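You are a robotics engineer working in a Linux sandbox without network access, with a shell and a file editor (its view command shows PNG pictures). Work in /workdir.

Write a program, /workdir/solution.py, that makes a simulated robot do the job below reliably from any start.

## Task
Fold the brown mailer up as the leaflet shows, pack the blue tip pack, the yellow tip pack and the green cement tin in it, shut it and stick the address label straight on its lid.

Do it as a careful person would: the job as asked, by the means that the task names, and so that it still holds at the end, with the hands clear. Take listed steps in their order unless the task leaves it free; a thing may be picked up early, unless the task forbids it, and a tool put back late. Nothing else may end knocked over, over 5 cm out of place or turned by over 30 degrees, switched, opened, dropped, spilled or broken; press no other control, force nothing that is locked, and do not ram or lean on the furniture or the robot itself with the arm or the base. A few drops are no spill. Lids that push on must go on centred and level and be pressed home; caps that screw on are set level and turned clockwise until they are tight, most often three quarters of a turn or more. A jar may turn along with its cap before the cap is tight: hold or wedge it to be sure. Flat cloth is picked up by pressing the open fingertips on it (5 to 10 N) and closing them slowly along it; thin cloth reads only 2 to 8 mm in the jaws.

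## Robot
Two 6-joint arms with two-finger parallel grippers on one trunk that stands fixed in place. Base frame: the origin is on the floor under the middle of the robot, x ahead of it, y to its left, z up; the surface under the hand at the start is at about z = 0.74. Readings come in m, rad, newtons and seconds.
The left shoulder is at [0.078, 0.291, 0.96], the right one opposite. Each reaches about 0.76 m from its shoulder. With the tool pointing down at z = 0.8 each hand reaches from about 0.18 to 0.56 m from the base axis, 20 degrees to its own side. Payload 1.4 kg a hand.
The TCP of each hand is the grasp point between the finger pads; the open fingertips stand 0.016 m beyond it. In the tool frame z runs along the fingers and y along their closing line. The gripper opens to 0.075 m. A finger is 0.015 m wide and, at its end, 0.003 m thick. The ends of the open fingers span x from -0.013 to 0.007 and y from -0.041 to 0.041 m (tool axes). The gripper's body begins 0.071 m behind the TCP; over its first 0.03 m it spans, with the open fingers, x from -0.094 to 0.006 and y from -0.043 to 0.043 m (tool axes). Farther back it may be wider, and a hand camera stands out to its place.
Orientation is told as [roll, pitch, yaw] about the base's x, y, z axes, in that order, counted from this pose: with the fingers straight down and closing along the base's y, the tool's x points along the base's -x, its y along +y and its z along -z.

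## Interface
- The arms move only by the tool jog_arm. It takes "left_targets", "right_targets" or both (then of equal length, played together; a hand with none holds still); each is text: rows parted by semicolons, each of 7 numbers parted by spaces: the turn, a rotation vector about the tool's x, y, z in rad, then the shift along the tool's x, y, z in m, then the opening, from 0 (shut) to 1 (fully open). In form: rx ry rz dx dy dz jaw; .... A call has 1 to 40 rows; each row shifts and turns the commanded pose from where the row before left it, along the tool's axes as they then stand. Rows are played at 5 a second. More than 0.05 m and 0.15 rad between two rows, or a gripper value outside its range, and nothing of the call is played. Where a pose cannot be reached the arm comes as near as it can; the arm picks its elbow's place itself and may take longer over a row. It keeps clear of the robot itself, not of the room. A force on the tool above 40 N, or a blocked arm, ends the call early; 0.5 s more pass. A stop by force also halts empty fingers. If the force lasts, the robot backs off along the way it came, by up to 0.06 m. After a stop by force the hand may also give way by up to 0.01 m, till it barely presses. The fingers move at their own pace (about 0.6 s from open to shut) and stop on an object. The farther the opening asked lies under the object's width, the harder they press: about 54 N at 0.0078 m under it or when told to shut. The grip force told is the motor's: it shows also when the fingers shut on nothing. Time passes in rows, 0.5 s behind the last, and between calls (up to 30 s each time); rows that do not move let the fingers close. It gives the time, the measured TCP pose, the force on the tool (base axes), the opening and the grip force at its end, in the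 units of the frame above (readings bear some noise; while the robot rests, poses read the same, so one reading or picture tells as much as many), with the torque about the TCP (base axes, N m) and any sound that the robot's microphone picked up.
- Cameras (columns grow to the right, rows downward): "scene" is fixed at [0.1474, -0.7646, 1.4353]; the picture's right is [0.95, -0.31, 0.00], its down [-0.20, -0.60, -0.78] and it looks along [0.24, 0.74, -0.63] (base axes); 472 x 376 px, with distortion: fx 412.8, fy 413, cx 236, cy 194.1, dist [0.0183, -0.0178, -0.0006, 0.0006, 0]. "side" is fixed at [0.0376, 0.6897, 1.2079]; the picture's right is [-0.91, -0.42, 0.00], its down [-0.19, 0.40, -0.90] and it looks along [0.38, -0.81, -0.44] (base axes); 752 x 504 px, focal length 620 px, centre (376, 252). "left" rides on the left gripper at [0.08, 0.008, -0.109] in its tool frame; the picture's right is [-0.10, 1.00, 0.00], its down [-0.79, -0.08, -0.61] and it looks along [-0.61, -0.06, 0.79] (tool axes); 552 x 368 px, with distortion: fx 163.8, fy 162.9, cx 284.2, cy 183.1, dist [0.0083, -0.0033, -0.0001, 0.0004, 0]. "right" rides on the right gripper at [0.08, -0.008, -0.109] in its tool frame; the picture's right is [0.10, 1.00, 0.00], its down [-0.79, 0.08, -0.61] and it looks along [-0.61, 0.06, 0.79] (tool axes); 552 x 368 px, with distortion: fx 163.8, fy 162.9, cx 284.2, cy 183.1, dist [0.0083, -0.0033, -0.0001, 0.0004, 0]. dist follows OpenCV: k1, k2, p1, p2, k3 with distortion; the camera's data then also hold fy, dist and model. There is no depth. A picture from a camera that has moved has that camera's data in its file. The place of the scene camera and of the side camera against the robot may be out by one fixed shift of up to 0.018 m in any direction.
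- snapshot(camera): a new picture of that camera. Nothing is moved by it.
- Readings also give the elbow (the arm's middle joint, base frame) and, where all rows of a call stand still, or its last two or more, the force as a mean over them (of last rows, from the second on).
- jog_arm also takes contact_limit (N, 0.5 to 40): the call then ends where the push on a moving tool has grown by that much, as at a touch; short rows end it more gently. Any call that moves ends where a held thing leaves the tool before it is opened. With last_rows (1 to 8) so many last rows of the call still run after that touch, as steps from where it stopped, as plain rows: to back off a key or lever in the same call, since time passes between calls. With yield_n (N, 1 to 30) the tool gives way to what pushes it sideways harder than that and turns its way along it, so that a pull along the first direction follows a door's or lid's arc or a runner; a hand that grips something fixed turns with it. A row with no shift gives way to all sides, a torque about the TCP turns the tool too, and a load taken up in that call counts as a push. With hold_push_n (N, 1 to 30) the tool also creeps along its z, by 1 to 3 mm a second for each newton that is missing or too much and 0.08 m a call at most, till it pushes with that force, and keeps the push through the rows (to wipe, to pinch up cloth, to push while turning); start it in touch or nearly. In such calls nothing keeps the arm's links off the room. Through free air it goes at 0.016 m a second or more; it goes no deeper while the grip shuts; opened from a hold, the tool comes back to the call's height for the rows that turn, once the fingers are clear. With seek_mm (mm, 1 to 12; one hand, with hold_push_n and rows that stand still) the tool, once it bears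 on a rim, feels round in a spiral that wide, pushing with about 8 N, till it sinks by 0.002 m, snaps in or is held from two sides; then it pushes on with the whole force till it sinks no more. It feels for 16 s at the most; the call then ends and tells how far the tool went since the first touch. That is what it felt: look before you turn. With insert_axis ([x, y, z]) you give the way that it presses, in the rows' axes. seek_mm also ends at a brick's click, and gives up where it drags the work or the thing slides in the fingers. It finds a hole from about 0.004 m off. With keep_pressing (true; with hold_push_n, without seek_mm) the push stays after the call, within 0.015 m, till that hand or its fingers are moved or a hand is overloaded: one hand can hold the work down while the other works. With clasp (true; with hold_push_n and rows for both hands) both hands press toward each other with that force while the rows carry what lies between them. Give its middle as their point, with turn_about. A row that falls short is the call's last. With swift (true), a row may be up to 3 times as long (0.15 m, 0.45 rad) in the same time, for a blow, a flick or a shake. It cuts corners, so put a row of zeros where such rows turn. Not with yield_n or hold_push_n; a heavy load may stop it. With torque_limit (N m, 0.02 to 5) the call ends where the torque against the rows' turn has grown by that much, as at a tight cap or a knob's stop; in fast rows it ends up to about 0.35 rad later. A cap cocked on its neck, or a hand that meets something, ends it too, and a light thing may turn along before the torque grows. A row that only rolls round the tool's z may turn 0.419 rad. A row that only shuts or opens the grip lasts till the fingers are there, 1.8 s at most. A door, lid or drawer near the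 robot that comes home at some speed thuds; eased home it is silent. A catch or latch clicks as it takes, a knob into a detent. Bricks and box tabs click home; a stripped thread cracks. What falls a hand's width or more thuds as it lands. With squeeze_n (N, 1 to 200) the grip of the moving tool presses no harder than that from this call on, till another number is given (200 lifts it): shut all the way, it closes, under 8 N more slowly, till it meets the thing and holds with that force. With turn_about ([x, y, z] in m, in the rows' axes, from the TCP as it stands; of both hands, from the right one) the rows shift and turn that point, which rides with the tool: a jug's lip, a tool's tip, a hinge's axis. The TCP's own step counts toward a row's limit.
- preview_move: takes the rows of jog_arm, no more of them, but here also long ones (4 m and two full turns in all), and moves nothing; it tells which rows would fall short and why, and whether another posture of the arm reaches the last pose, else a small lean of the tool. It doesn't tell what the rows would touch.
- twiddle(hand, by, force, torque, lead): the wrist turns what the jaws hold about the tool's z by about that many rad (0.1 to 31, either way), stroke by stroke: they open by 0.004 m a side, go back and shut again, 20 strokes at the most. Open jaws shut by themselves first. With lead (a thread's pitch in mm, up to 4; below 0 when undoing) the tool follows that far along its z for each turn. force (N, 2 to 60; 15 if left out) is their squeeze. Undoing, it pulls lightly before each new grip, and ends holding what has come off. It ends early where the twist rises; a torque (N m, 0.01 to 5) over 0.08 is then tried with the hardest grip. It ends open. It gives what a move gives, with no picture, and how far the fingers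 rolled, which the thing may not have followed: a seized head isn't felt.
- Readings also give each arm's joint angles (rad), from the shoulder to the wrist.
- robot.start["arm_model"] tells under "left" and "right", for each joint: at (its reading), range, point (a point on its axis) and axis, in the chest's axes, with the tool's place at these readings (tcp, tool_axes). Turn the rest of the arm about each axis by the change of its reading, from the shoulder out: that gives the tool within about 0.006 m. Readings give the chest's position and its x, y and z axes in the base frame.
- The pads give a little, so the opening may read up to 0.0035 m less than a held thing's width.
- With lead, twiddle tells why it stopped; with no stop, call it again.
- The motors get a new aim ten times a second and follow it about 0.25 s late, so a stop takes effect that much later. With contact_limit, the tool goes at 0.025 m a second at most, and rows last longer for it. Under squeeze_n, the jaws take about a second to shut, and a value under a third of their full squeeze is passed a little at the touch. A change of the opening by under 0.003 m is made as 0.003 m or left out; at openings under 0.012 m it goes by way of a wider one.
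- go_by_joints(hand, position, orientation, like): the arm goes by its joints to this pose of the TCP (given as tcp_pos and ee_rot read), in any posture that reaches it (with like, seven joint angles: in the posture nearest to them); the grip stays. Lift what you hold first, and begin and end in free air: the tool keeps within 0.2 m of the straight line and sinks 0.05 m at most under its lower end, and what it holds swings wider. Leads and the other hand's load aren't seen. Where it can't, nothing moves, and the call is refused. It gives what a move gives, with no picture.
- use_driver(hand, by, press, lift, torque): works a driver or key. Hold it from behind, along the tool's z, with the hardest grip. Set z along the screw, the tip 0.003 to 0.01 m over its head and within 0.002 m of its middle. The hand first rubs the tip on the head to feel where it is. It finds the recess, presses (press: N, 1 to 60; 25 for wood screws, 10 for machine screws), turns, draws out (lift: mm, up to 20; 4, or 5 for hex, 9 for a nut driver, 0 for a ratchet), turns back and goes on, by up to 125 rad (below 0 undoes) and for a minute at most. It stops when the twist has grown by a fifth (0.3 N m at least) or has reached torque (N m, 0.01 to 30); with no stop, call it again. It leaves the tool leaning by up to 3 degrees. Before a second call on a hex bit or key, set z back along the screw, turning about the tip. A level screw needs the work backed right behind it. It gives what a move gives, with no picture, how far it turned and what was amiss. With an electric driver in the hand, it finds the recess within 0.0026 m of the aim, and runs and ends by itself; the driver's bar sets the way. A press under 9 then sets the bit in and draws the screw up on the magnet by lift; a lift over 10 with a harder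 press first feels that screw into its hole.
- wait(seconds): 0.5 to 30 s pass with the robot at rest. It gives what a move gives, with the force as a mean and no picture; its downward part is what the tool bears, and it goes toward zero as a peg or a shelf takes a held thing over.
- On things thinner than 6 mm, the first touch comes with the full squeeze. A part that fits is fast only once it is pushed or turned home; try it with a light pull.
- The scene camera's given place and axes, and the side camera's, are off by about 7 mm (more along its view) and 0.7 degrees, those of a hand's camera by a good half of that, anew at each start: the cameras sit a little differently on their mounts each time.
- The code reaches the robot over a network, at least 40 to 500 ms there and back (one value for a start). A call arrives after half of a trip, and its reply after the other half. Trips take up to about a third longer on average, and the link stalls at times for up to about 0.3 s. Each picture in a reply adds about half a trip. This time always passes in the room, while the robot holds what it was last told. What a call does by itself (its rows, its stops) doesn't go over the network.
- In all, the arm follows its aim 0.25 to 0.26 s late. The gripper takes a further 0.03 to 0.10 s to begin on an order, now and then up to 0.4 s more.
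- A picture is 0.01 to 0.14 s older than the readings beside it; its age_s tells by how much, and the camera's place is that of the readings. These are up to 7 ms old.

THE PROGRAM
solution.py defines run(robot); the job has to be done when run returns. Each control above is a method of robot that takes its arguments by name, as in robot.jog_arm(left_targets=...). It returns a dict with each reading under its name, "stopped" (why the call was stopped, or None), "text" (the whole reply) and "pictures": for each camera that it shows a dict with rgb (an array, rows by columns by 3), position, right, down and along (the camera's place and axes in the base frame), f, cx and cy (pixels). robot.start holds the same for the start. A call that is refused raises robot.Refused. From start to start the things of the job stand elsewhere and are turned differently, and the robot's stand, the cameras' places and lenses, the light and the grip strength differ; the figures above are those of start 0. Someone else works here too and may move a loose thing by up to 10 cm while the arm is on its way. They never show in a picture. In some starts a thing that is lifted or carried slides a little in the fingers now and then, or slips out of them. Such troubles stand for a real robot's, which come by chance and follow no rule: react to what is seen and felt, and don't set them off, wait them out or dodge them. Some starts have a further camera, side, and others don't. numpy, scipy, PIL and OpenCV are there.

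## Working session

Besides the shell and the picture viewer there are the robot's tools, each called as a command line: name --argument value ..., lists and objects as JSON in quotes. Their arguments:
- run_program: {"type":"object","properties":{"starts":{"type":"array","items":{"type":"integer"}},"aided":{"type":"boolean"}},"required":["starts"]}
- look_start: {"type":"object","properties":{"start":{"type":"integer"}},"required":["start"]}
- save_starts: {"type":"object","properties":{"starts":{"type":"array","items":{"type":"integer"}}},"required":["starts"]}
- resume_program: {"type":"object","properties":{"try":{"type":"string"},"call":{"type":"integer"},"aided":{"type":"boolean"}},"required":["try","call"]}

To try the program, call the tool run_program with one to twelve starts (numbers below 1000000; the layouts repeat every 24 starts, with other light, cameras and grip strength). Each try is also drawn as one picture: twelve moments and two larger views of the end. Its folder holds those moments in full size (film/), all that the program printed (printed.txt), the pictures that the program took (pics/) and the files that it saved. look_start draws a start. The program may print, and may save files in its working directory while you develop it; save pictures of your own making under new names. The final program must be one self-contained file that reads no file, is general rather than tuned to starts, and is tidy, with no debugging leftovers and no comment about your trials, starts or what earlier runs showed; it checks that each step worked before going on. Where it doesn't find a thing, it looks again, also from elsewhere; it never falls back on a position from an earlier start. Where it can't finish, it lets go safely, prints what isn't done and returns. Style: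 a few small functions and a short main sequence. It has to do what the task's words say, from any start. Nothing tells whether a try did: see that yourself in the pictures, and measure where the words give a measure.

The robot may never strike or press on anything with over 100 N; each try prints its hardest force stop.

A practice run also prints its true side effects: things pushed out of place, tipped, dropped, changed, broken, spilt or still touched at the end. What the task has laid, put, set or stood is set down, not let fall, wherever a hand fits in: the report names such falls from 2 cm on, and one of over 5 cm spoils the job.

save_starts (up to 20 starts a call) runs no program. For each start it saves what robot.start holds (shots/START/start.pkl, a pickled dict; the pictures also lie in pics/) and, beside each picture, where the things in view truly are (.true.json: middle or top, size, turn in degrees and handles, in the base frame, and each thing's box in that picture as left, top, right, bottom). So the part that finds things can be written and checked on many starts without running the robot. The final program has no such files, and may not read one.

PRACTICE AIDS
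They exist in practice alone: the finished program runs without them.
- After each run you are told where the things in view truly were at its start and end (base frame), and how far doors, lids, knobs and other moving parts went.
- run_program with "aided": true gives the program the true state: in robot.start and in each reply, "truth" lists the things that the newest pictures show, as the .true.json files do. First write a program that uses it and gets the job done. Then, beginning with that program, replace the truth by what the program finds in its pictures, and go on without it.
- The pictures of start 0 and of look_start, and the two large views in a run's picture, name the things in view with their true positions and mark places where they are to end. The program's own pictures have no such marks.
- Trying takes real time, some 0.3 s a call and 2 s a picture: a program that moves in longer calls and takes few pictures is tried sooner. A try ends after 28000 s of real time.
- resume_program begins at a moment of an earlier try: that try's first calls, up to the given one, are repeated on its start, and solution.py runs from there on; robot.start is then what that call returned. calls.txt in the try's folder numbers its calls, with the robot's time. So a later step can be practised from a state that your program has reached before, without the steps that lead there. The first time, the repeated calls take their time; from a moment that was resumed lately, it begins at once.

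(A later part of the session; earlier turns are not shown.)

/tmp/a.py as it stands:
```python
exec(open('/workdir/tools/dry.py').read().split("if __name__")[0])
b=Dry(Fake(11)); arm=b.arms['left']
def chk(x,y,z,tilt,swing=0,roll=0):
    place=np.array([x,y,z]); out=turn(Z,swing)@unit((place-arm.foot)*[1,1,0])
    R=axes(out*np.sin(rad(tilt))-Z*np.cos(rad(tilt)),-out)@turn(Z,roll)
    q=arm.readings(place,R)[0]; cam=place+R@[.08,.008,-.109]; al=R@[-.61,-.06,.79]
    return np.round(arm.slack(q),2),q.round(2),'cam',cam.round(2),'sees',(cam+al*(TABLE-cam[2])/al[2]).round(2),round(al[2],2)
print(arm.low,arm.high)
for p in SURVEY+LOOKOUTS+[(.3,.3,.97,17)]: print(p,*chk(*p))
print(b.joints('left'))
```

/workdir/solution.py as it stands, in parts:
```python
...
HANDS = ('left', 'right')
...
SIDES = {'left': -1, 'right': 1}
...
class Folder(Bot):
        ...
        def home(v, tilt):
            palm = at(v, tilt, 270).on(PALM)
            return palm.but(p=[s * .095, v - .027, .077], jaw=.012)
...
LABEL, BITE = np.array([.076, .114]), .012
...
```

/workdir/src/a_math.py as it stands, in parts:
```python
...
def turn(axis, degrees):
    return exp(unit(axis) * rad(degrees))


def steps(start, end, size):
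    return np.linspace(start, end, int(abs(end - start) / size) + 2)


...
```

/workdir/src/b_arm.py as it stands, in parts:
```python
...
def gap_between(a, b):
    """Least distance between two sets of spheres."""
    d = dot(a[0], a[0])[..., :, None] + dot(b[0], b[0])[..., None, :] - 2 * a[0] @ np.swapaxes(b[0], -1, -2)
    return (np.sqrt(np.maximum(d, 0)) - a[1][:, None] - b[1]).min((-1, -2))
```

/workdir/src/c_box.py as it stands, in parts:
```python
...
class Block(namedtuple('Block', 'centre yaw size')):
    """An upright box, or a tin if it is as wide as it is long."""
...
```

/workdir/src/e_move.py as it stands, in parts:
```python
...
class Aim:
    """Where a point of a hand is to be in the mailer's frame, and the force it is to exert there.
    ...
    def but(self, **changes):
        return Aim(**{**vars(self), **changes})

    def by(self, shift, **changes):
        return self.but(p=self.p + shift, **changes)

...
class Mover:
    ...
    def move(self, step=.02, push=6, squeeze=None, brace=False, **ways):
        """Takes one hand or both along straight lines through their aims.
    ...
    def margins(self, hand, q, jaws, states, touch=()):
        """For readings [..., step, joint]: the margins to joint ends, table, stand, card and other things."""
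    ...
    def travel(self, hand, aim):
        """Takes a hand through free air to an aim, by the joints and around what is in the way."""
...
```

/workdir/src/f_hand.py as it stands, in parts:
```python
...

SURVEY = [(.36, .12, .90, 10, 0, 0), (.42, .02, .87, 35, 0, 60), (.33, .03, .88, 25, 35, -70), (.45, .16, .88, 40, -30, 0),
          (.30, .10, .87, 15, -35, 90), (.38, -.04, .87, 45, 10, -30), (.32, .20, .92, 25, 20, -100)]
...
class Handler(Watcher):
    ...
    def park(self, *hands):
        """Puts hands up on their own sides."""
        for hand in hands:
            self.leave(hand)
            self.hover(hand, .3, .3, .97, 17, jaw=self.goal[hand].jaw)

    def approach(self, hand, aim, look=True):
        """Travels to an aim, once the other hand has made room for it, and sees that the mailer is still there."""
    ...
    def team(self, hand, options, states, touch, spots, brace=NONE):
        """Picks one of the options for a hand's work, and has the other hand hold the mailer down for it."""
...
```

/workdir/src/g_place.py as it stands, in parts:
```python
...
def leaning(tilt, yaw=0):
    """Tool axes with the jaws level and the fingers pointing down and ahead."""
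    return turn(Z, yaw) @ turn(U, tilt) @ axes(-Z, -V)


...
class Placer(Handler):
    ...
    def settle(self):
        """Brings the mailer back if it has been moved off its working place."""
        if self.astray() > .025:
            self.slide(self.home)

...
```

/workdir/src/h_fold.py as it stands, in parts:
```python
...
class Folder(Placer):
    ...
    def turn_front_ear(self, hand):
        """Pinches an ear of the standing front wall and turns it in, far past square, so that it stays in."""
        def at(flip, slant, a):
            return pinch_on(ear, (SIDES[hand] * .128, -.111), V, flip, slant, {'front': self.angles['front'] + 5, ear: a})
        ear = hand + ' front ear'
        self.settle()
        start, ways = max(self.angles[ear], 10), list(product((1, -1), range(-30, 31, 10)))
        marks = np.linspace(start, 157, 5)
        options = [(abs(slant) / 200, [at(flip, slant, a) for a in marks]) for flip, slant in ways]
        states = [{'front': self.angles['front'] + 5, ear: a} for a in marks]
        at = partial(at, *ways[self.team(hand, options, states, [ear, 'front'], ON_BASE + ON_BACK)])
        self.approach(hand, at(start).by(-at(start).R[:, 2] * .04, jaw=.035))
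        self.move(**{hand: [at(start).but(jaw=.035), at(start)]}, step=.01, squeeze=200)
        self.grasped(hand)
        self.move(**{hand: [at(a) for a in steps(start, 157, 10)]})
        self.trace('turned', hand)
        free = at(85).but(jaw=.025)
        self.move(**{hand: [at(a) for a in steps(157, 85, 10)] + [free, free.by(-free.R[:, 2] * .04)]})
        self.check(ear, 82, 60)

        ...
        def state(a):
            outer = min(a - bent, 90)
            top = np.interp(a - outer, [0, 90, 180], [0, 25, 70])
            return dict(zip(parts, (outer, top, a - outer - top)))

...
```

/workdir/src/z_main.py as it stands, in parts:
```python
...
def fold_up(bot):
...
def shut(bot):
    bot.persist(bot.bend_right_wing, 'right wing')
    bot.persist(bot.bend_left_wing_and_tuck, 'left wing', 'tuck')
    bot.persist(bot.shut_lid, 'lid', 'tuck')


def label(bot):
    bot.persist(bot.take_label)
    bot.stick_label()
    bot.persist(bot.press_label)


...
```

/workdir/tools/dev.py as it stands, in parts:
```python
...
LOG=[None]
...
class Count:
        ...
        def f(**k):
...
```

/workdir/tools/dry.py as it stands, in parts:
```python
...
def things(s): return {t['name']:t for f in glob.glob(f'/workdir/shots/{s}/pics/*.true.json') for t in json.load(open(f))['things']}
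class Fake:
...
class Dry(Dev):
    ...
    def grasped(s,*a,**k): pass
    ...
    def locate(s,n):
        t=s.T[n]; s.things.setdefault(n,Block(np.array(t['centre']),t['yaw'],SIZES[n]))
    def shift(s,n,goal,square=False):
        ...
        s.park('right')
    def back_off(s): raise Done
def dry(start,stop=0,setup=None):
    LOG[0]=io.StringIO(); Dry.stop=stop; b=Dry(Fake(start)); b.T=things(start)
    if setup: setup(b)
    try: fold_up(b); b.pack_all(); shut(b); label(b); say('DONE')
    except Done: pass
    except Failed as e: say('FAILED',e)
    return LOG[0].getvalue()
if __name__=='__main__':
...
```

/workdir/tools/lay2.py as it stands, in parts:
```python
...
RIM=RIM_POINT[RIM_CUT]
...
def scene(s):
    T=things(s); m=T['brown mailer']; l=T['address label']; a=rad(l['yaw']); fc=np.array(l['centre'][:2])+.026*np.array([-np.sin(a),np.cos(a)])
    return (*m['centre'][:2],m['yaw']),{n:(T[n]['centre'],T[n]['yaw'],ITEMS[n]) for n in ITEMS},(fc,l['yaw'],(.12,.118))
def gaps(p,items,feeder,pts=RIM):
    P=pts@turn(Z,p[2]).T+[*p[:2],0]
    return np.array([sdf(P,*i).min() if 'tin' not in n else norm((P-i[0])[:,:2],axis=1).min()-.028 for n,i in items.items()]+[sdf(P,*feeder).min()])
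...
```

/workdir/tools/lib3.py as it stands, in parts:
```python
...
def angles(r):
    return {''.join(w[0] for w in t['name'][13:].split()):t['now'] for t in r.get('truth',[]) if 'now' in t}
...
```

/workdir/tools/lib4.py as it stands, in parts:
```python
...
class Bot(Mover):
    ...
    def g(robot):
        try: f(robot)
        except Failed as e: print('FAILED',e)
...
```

```bash
cd /workdir && python3 - <<'E'
import re
s=open('src/f_hand.py').read()
a=s.index('SURVEY = ['); b=s.index('LOOKOUTS')
s=s[:a]+'''SURVEY = [(.38, .12, .91, 15, -25, 0), (.43, .16, .87, 35, -35, 30), (.49, .06, .88, 18, 0, 40), (.36, -.04, .87, 10, 0, 90),
          (.33, .07, .88, 0, 0, -30), (.4, .03, .87, 8, 0, -90), (.47, -.06, .87, 30, 10, -40), (.36, .05, .87, 38, 30, -20)]
'''+s[b:]
open('src/f_hand.py','w').write(s)
E
python3 /tmp/a.py | head -9;  python3 tools/dry.py 11
```

```text
[-2.58 -1.54  0.03 -1.54  0.03 -2.06] [3.02 2.06 3.05 1.54 3.11 2.06]
(0.38, 0.12, 0.91, 15, -25, 0) 0.67 [ 0.51  0.33  1.71  0.86  1.45 -0.42] cam [0.33 0.21 0.99] sees [ 0.5  -0.08  0.74] -0.61
(0.43, 0.16, 0.87, 35, -35, 30) 0.94 [ 0.3   0.22  2.11  0.3   1.2  -1.1 ] cam [0.4  0.28 0.92] sees [ 0.5  -0.18  0.74] -0.36
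(0.49, 0.06, 0.88, 18, 0, 40) 0.66 [ 0.57  0.76  1.19  0.88  1.58 -0.64] cam [0.44 0.15 0.97] sees [ 0.57 -0.1   0.74] -0.62
(0.36, -0.04, 0.87, 10, 0, 90) 0.59 [ 0.95  0.61  1.48  0.87  1.58 -1.47] cam [0.41 0.02 0.98] sees [ 0.29 -0.12  0.74] -0.79
(0.33, 0.07, 0.88, 0, 0, -30) 0.48 [0.65 0.52 1.57 1.06 1.56 0.47] cam [0.25 0.09 0.99] sees [0.44 0.04 0.74] -0.79
(0.4, 0.03, 0.87, 8, 0, -90) 0.59 [0.56 0.57 1.54 0.89 1.55 1.46] cam [ 0.33 -0.02  0.98] sees [0.49 0.1  0.74] -0.77
(0.47, -0.06, 0.87, 30, 10, -40) 0.86 [0.68 0.78 1.25 0.59 1.63 0.82] cam [ 0.35 -0.04  0.93] sees [ 0.75 -0.1   0.74] -0.43
(0.36, 0.05, 0.87, 38, 30, -20) 0.88 [0.76 0.19 2.17 0.2  1.91 0.84] cam [0.23 0.05 0.91] sees [0.86 0.04 0.74] -0.26
== 1 calibrate call 0 t 0.0
== 2 lay_out call 19 t 0.0
  pair 0 0 0.55 [23 201 1000 60] 0.67 [23 186 1000 152] [91]
== 3 stand_front call 27 t 0.0
  pair 0 127 0.74 [26 60 57 154] 0.98 [25 181 128 67] [41]
  pair 7 137 0.68 [21 26 41 231] 0.23 [22 184 12 84] [50]
  pair 12 72 0.47 [59 66 41 109] 0.31 [18 214 19 73] [41]
== 4 turn_front_ear right call 65 t 0.0
  pair 2 544 0.12 [82 71 39 174] 0.46 [23 297 80 79] [22]
== 5 turn_front_ear left call 72 t 0.0
  pair 11 525 0.12 [82 71 39 100] 0.46 [23 297 80 79] [22]
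== 6 stand_back_ear left call 80 t 0.0
  pair 8 326 0.52 [27 210 35 64] 0.87 [24 286 58 82] [50]
  pair 8 339 0.53 [30 210 47 59] 0.87 [23 286 58 81] [15]
== 7 stand_back_ear right call 104 t 0.0
  pair 2 13 0.52 [27 210 35 77] 0.39 [25 221 11 81] [40]
  pair 2 339 0.53 [30 210 47 74] 0.39 [25 221 11 81] [24]
== 8 start_side right call 129 t 0.0
  pair 0 155 0.55 [26 143 51 23] 0.98 [24 194 28 110] [68]
  pair 4 327 0.82 [42 102 41 34] 0.98 [24 194 28 110] [41]
== 9 start_side left call 152 t 0.0
  pair 7 139 0.55 [26 143 51 24] 0.98 [24 194 17 168] [68]
  pair 10 327 0.82 [42 102 41 28] 0.98 [24 194 16 168] [41]
== 10 close_right call 175 t 0.0
  pair 4 0 0.40 [33 132 -1 59] 0.46 [239 123 142 242] [297]
  pair 5 0 0.69 [36 106 5 104] 0.87 [33 132 -4 121] [61]
  pair 4 0 0.18 [89 179 4 108] 0.81 [34 92 -12 185] [28]
  pair 2 0 0.62 [41 71 3 115] 0.20 [87 192 -4 107] [25]
== 11 close_left call 210 t 0.0
  pair 2 0 0.62 [41 71 3 89] 1.00 [38 87 -12 193] [43]
== 12 pack blue tip pack call 234 t 0.0
  pair 7 7 0.70 [30 115 24 95] 0.70 [30 115 24 95] [99]
  pair 7 7 0.70 [30 115 24 95] 0.70 [30 115 24 95] [99]
== 13 pack yellow tip pack call 242 t 0.0
  pair 7 7 1.22 [30 220 79 78] 1.22 [30 220 79 78] [99]
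  pair 7 7 1.22 [30 220 79 78] 1.22 [30 220 79 78] [99]
== 14 pack green cement tin call 250 t 0.0
  pair 4 4 0.88 [27 293 12 26] 0.88 [27 293 12 26] [99]
  pair 4 4 0.88 [27 293 12 26] 0.88 [27 293 12 26] [99]
== 15 bend_right_wing call 258 t 0.0
  pair 3 0 0.21 [205 257 21 114] 0.46 [239 123 187 242] [308]
  pair 3 0 0.42 [90 102 18 96] 0.21 [205 257 -4 115] [75]
== 16 bend_left_wing_and_tuck call 273 t 0.0
  pair 2 0 0.12 [91 103 7 114] 0.31 [231 258 25 114] [152]
  pair 11 0 0.42 [90 102 18 196] 0.21 [186 257 -4 114] [72]
== 17 shut_lid call 290 t 0.0
  pair 4 0 0.40 [78 24 9 208] 0.46 [239 123 187 242] [162]
== 18 take_label call 303 t 0.0
  pair 0 0 0.23 [54 118 149 80] 0.23 [54 118 149 80] [99]
  pair 1 2 0.52 [81 10 44 285] 0.10 [92 233 7 141] [20]
== 19 press_label call 317 t 0.0
DONE 22.63056182861328
```

```bash
cd /workdir && sed -i 's/bot.skip<=16 else setattr(bot,.stage.,16)/bot.skip<=14 else setattr(bot,"stage",14)/' tools/dev.py && cat > tools/map.py <<'E'
exec(open('/workdir/tools/dry.py').read().split("if __name__")[0])
from multiprocessing import Pool
def one(home):
    rec=[]
    class M(Dry):
        def calibrate(s): s.state[POSE]=home; s.park(*HANDS)
        def lay_out(s): s.home=np.array(home); s.things={LABEL:Block(np.array([.42,-.48,.815]),-90,SIZES[LABEL])}
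        def pack_all(s):
            for u in (.034,-.034):
                for t in (30,): s.travel('left',Aim([u,0,.1],leaning(t),.04)); s.move(left=Aim([u,0,.01],leaning(t),.04)); s.move(left=Aim([u,0,.1],leaning(t),.04))
            s.stage+=3
        def trace(s,kind,*a):
            if kind=='pair' and a[0] is not a[1]:
                gap=min(gap_between(a[0].true,a[1].true).min(),gap_between(a[0].told,a[1].told).min())
                rec.append((s.stage,min(a[0].margins[0],a[1].margins[0]),*np.minimum(a[0].margins[1:4],a[1].margins[1:4]),gap))
    LOG[0]=io.StringIO(); b=M(Fake(11)); b.T=things(11); end='ok'
    import contextlib
    with contextlib.redirect_stdout(io.StringIO()):
        try: fold_up(b); b.pack_all(); shut(b); label(b)
        except Done: end='F%d'%b.stage
        except Failed as e: end='F%d'%b.stage
    r=np.array(rec); f=lambda k,sc:'%4.0f@%-2d'%(r[:,k].min()*sc,r[r[:,k].argmin(),0])
    return '%.3f %5.2f %4d %-4s slack%s stand%s card%s gap%s'%(*home,end,f(1,100),f(3,1e3),f(4,1e3),f(5,1e3))
if __name__=='__main__':
    with Pool(2) as p:
        for l in p.imap(one,list(product(*eval(sys.argv[1])))): print(l,flush=True)
E
export OMP_NUM_THREADS=1 OPENBLAS_NUM_THREADS=1; timeout 570 python3 tools/map.py '(.38,.41,.445),(-.11,-.05,0,.04,.08),(-100,-90,-80)'
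```

```text
0.380 -0.11 -100 F19  slack   4@5  stand  -6@3  card -12@10 gap -11@6 
0.380 -0.11  -90 F5   slack  20@3  stand  -1@3  card  15@3  gap  30@3 
0.380 -0.11  -80 F5   slack  12@3  stand   9@3  card  11@3  gap  40@3 
0.380 -0.05 -100 F16  slack   6@4  stand  -6@3  card -12@10 gap  -8@4 
0.380 -0.05  -90 ok   slack   2@5  stand  -1@3  card -11@10 gap  -5@5 
0.380 -0.05  -80 F5   slack  25@3  stand   9@3  card  27@3  gap  39@3 
0.380  0.00 -100 F16  slack   6@6  stand  -6@3  card -12@10 gap -56@4 
0.380  0.00  -90 ok   slack   5@5  stand  -1@3  card -12@10 gap   2@6 
0.380  0.00  -80 F10  slack   6@7  stand   9@3  card  13@10 gap -52@5 
0.380  0.04 -100 F4   slack  51@3  stand  -6@3  card  16@3  gap   8@3 
0.380  0.04  -90 F10  slack   5@4  stand  -1@3  card   3@10 gap  -3@4 
0.380  0.04  -80 F10  slack   3@5  stand   9@3  card  13@3  gap  -9@5 
0.380  0.08 -100 F4   slack  50@3  stand  -6@3  card  14@3  gap   4@3 
0.380  0.08  -90 F10  slack   4@4  stand  -1@3  card   3@10 gap -25@4 
0.380  0.08  -80 F10  slack  11@4  stand   9@3  card  11@7  gap  -6@7 
0.410 -0.11 -100 F10  slack  10@5  stand  15@3  card  -4@6  gap  -5@6 
0.410 -0.11  -90 F3   slack  19@3  stand  26@3  card  13@3  gap  40@3 
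0.410 -0.11  -80 F5   slack  22@3  stand  26@3  card  16@3  gap  35@3 
0.410 -0.05 -100 ok   slack   1@16 stand  10@18 card -12@10 gap   1@6 
0.410 -0.05  -90 F10  slack   8@5  stand  26@3  card  -1@10 gap  -7@5 
0.410 -0.05  -80 F5   slack  24@3  stand  26@3  card  21@3  gap  39@4 
0.410  0.00 -100 F10  slack   5@4  stand  15@3  card  -1@10 gap -43@4 
0.410  0.00  -90 ok   slack  10@18 stand  10@18 card -12@10 gap  15@6 
0.410  0.00  -80 F15  slack   5@5  stand  26@11 card -11@10 gap -43@5 
0.410  0.04 -100 F15  slack   1@4  stand  15@3  card -12@11 gap -60@4 
0.410  0.04  -90 ok   slack   9@16 stand  10@18 card -12@11 gap  -4@4 
0.410  0.04  -80 F10  slack   8@5  stand  26@3  card   3@10 gap   0@7 
0.410  0.08 -100 F4   slack  38@3  stand  15@3  card  13@3  gap  34@3 
0.410  0.08  -90 F16  slack   1@4  stand  26@3  card -12@10 gap -15@4 
0.410  0.08  -80 F10  slack  16@4  stand  26@3  card   3@10 gap  -7@7 
0.445 -0.11 -100 F3   slack  18@3  stand  39@3  card  -3@3  gap  15@3 
0.445 -0.11  -90 F10  slack   0@5  stand  46@3  card  -4@6  gap -19@5 
0.445 -0.11  -80 F5   slack  34@3  stand  60@3  card   4@3  gap  28@3 
0.445 -0.05 -100 F10  slack   4@4  stand  39@3  card   9@7  gap   3@6 
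0.445 -0.05  -90 F19  slack   4@5  stand  10@18 card -12@10 gap   5@6 
0.445 -0.05  -80 F5   slack  26@4  stand  60@3  card  14@3  gap  48@3 
0.445  0.00 -100 F15  slack   1@4  stand  39@3  card -12@10 gap   2@4 
0.445  0.00  -90 ok   slack   9@18 stand  10@18 card -12@10 gap  22@18
0.445  0.00  -80 F16  slack   1@5  stand  60@3  card -11@11 gap   2@5 
0.445  0.04 -100 F4   slack  23@3  stand  39@3  card  10@3  gap  36@3 
0.445  0.04  -90 ok   slack   6@4  stand  10@18 card -12@10 gap  -6@7 
0.445  0.04  -80 ok   slack  10@18 stand  10@18 card -12@10 gap  12@7 
0.445  0.08 -100 F4   slack  23@3  stand  39@3  card  12@3  gap  31@3 
0.445  0.08  -90 ok   slack   2@16 stand  10@18 card -12@10 gap -19@4 
0.445  0.08  -80 F10  slack  12@4  stand  60@3  card  -4@7  gap  -5@7 
```

```bash
cd /workdir && cat > /tmp/c.py <<'E'
exec(open('/workdir/tools/lay2.py').read().split("if __name__")[0].replace('ITEMS[n]','SIZES[n]'))
endL=np.array([(-.25,v,0) for v in np.linspace(-.02,.02,5)]); endR=endL*[-1,1,1]
for s in range(24):
    p0,items,feeder=scene(s); x0=(RIM@turn(Z,p0[2]).T)[:,0].min()+p0[0]; out=''
    xm=max(.40,x0+.136)
    for x in (xm,max(xm,.43),.46):
        p=x,0,-90; g=gaps(p,items,feeder); out+=' | %.3f it%4.0f fe%4.0f L%4.0f R%4.0f'%(x,g[:3].min()*1e3,g[3]*1e3,gaps(p,items,feeder,endL)[:3].min()*1e3,gaps(p,items,feeder,endR)[3]*1e3)
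    print('%2d'%s,'%.2f %5.2f %4.0f'%p0,'F %.2f %.2f'%tuple(feeder[0]),out,' '.join('%.2f,%.2f'%tuple(i[0][:2]) for i in items.values()))
E
python3 /tmp/c.py
```

```text
 0 0.39 -0.08  -34 F 0.33 -0.39  | 0.400 it -15 fe  82 L -17 R  88 | 0.430 it -25 fe  88 L  10 R  94 | 0.460 it  -3 fe  94 L  40 R 103 0.25,0.19 0.38,0.22 0.65,0.21
 1 0.32 -0.12 -102 F 0.39 -0.47  | 0.400 it   5 fe 142 L 112 R 144 | 0.430 it -18 fe 142 L 138 R 144 | 0.460 it -23 fe 142 L 143 R 145 0.47,0.06 0.24,0.21 0.58,0.11
 2 0.36 -0.09  -98 F 0.54 -0.36  | 0.400 it -18 fe  61 L -18 R  77 | 0.430 it -23 fe  52 L -14 R  59 | 0.460 it -16 fe  49 L  -1 R  53 0.38,0.24 0.49,0.20 0.65,0.05
 3 0.41 -0.13  -81 F 0.47 -0.47  | 0.400 it -24 fe 162 L  66 R 165 | 0.430 it -24 fe 159 L  86 R 163 | 0.460 it -25 fe 156 L  82 R 160 0.63,0.13 0.52,0.13 0.33,0.17
 4 0.40  0.01  -79 F 0.37 -0.37  | 0.400 it  37 fe  57 L  42 R  59 | 0.430 it  30 fe  57 L  38 R  59 | 0.460 it   2 fe  57 L  30 R  61 0.42,0.32 0.64,0.25 0.54,0.26
 5 0.42 -0.04 -154 F 0.30 -0.39  | 0.400 it -16 fe  68 L -16 R  78 | 0.430 it -18 fe  80 L -16 R  97 | 0.460 it -27 fe 100 L -13 R 120 0.29,0.19 0.42,0.23 0.51,0.22
 6 0.43 -0.05  -86 F 0.58 -0.34  | 0.435 it   0 fe  59 L  25 R  86 | 0.435 it   0 fe  59 L  25 R  86 | 0.460 it  -2 fe  37 L  49 R  63 0.34,0.24 0.64,0.23 0.71,0.12
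 7 0.45 -0.05  -83 F 0.64 -0.37  | 0.444 it   3 fe 115 L  53 R 132 | 0.444 it   3 fe 115 L  53 R 132 | 0.460 it   8 fe 106 L  44 R 121 0.74,0.28 0.55,0.29 0.62,0.18
 8 0.43 -0.10 -111 F 0.50 -0.38  | 0.403 it  -8 fe  57 L  -5 R  74 | 0.430 it -23 fe  47 L  -6 R  56 | 0.460 it -22 fe  47 L  19 R  49 0.39,0.22 0.56,0.20 0.68,0.14
 9 0.45 -0.14  -83 F 0.61 -0.44  | 0.445 it -24 fe 141 L  43 R 158 | 0.445 it -24 fe 141 L  43 R 158 | 0.460 it -20 fe 133 L  49 R 148 0.39,0.17 0.67,0.17 0.55,0.12
10 0.34 -0.01  -79 F 0.58 -0.28  | 0.400 it  -2 fe  70 L   2 R 104 | 0.430 it  -1 fe  46 L  -0 R  75 | 0.460 it  -3 fe  17 L   3 R  46 0.40,0.28 0.51,0.32 0.62,0.27
11 0.42 -0.00  -98 F 0.57 -0.37  | 0.416 it -14 fe  76 L  10 R  97 | 0.430 it  -3 fe  67 L  22 R  85 | 0.460 it   7 fe  53 L  32 R  64 0.37,0.27 0.55,0.28 0.63,0.18
12 0.43 -0.08  -81 F 0.59 -0.39  | 0.427 it -23 fe 112 L -19 R 135 | 0.430 it -22 fe 110 L -16 R 133 | 0.460 it -24 fe  89 L  -4 R 108 0.41,0.23 0.59,0.24 0.50,0.23
13 0.39 -0.05  -57 F 0.57 -0.38  | 0.400 it  -4 fe 100 L  22 R 124 | 0.430 it -11 fe  77 L  -8 R  98 | 0.460 it  -9 fe  58 L  -9 R  74 0.48,0.27 0.68,0.19 0.60,0.24
14 0.39  0.03  -65 F 0.62 -0.19  | 0.400 it  53 fe -15 L  62 R 151 | 0.430 it  52 fe -20 L  54 R 121 | 0.460 it  53 fe -22 L  54 R  92 0.46,0.35 0.65,0.33 0.76,0.34
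15 0.41 -0.04  -73 F 0.30 -0.30  | 0.400 it -23 fe   3 L   7 R  30 | 0.430 it -24 fe  31 L  -2 R  58 | 0.460 it  -2 fe  59 L  -2 R  86 0.41,0.30 0.47,0.23 0.58,0.28
16 0.34  0.04 -104 F 0.42 -0.27  | 0.400 it  35 fe -46 L  69 R -43 | 0.430 it   5 fe -44 L  40 R -43 | 0.460 it -17 fe -45 L  17 R -32 0.49,0.39 0.53,0.25 0.65,0.29
17 0.45  0.07 -114 F 0.56 -0.33  | 0.423 it  19 fe  40 L  22 R  68 | 0.430 it  19 fe  34 L  25 R  61 | 0.460 it  27 fe  14 L  45 R  32 0.39,0.32 0.75,0.35 0.69,0.24
18 0.43  0.02  -90 F 0.50 -0.31  | 0.439 it  38 fe   0 L 101 R   7 | 0.439 it  38 fe   0 L 101 R   7 | 0.460 it  32 fe  -4 L  81 R   2 0.57,0.34 0.60,0.21 0.69,0.35
19 0.34 -0.01 -103 F 0.54 -0.43  | 0.400 it -14 fe 128 L  62 R 137 | 0.430 it -20 fe 122 L  33 R 127 | 0.460 it -23 fe 119 L  15 R 123 0.51,0.20 0.64,0.16 0.63,0.24
20 0.36 -0.05  -72 F 0.57 -0.31  | 0.400 it   7 fe  64 L  20 R  94 | 0.430 it  -6 fe  35 L   4 R  65 | 0.460 it  -5 fe   5 L  -5 R  35 0.29,0.29 0.45,0.29 0.57,0.23
21 0.29  0.05  -82 F 0.29 -0.39  | 0.400 it -11 fe  75 L  -9 R  83 | 0.430 it -11 fe  84 L  -9 R  98 | 0.460 it -12 fe 101 L  -1 R 119 0.41,0.28 0.57,0.22 0.55,0.31
22 0.34 -0.04 -108 F 0.52 -0.34  | 0.400 it -24 fe  33 L   5 R  48 | 0.430 it -21 fe  28 L  -7 R  32 | 0.460 it -17 fe  26 L -19 R  30 0.28,0.23 0.46,0.23 0.54,0.13
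23 0.44 -0.05  -81 F 0.59 -0.33  | 0.432 it  -8 fe  72 L  -6 R  88 | 0.432 it  -8 fe  72 L  -6 R  88 | 0.460 it  -6 fe  58 L   2 R  71 0.42,0.29 0.52,0.29 0.56,0.19
```

View /workdir/v/layouts.png

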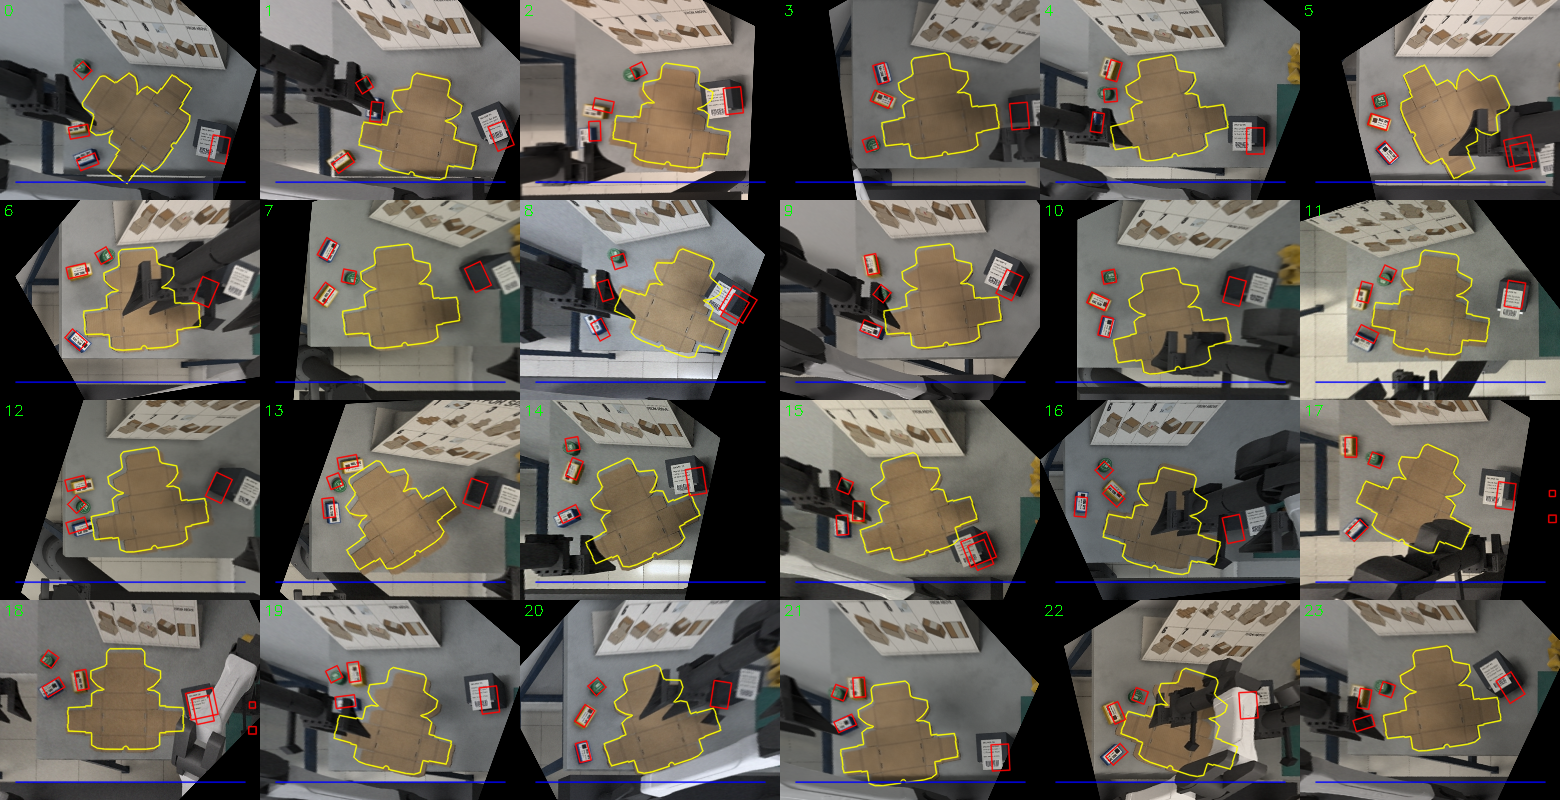

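```bash
cd /workdir
python3 - <<'E'
s=open('/workdir/src/h_fold.py').read()
a=s.index("        ear = hand + ' front ear'\n        self.settle()\n        start, ways = max"); b=s.index("        self.trace('turned', hand)")
s=s[:a]+'''        ear, far = hand + ' front ear', [(0, (-SIDES[hand] * u, v)) for u, v in ((.06, 0), (.06, .1), (.135, 0))]
        self.settle()
        start, wall = self.angles[ear], {'front': self.angles['front'] + 5}
        ways = list(product((1, -1), range(-30, 31, 10), (max(start, first) for first in (10, 22, 34))))
        options = [((abs(slant) + first) / 200, [at(flip, slant, a) for a in np.linspace(first, 157, 5)]) for flip, slant, first in ways]
        *way, first = ways[self.team(hand, options, [{**wall, ear: a} for a in np.linspace(start, 157, 5)], [ear, 'front'], far)]
        at = partial(at, *way)
        astride = at(first).but(p=at((start + first) / 2).p, jaw=.045)
        self.approach(hand, astride.by(-astride.R[:, 2] * .04))
        self.move(**{hand: [astride, at(first)]}, step=.01, squeeze=200)
        self.grasped(hand)
        self.move(**{hand: [at(a) for a in steps(first, 157, 10)]})
'''+s[b:]
open('/workdir/src/h_fold.py','w').write(s)
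s=open('/workdir/tools/map.py').read()
s=s.replace("try: fold_up(b); b.pack_all(); shut(b); label(b)","try: fold_up(b)").replace("""        def trace(s,kind,*a):""","""        def back_off(s): raise Done
        def persist(s,step,*a,**k):
            def f():
                try: step()
                except Failed as e:
                    import traceback; s.why=' '.join(x.name for x in traceback.extract_tb(e.__traceback__)[1:])+' '+str(e)[4:9]; raise
            Dry.persist(s,f,*a,**k)
        def trace(s,kind,*a):""").replace("f(5,1e3))","f(5,1e3))+getattr(b,'why','')")
open('/workdir/tools/map.py','w').write(s)
E
export OMP_NUM_THREADS=1 OPENBLAS_NUM_THREADS=1; timeout 570 python3 tools/map.py '(.40,.445),(-.11,-.05,0,.04,.08),(-100,-90,-80)'
```

```text
0.400 -0.11 -100 F10  slack  17@3  stand   5@3  card  -4@6  gap  -5@6 close_right raise_back pick rank left 
0.400 -0.11  -90 ok   slack  25@3  stand  16@3  card -13@10 gap  -3@6 
0.400 -0.11  -80 F10  slack  12@5  stand  26@3  card  -1@10 gap   1@6 close_right raise_back pinch approach travel left 
0.400 -0.05 -100 ok   slack  22@4  stand   5@3  card -12@10 gap   3@6 
0.400 -0.05  -90 ok   slack  26@3  stand  16@3  card -11@10 gap  -3@6 
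0.400 -0.05  -80 ok   slack  19@7  stand  25@11 card -11@11 gap   0@6 
0.400  0.00 -100 ok   slack  23@3  stand   5@3  card -12@10 gap  -3@6 
0.400  0.00  -90 ok   slack  11@6  stand  16@3  card -12@10 gap  14@6 
0.400  0.00  -80 F10  slack  10@10 stand  26@3  card   3@10 gap   5@7 close_right raise_back pinch approach travel left 
0.400  0.04 -100 ok   slack   8@6  stand   5@3  card -12@11 gap   5@10
0.400  0.04  -90 ok   slack  20@3  stand  16@3  card -12@10 gap  11@7 
0.400  0.04  -80 F10  slack  21@3  stand  26@3  card   3@10 gap   3@7 close_right raise_back pinch approach travel left 
0.400  0.08 -100 ok   slack  18@4  stand   5@3  card -12@11 gap  15@7 
0.400  0.08  -90 ok   slack   5@7  stand  16@3  card -12@10 gap  -2@7 
0.400  0.08  -80 ok   slack  17@10 stand  25@11 card -12@10 gap  -6@7 
0.445 -0.11 -100 F3   slack  18@3  stand  39@3  card  -3@3  gap  15@3 stand_front overbend team touch_down approach leave move left 
0.445 -0.11  -90 F10  slack  18@3  stand  46@3  card  -4@6  gap -11@6 close_right raise_back pick rank left 
0.445 -0.11  -80 ok   slack   3@10 stand  60@3  card -13@10 gap   1@6 
0.445 -0.05 -100 F10  slack  26@3  stand  39@3  card   9@7  gap   3@6 close_right raise_back pick rank left 
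0.445 -0.05  -90 ok   slack  10@10 stand  46@3  card -12@10 gap   7@6 
0.445 -0.05  -80 ok   slack  18@9  stand  60@3  card -13@10 gap  27@6 
0.445  0.00 -100 ok   slack  23@4  stand  39@3  card -12@10 gap  13@6 
0.445  0.00  -90 ok   slack  15@7  stand  46@3  card -12@10 gap  23@7 
0.445  0.00  -80 ok   slack  22@3  stand  60@3  card -11@11 gap  15@7 
0.445  0.04 -100 ok   slack   4@7  stand  39@3  card -12@10 gap  10@10
0.445  0.04  -90 ok   slack  21@10 stand  46@3  card -12@10 gap  -6@7 
0.445  0.04  -80 ok   slack  23@3  stand  60@3  card -12@10 gap  12@7 
0.445  0.08 -100 ok   slack  23@3  stand  39@3  card -12@10 gap  -5@7 
0.445  0.08  -90 ok   slack  22@3  stand  46@3  card -12@10 gap  -3@7 
0.445  0.08  -80 F10  slack  19@8  stand  60@3  card  -4@7  gap  -5@7 close_right raise_back pick rank right
```

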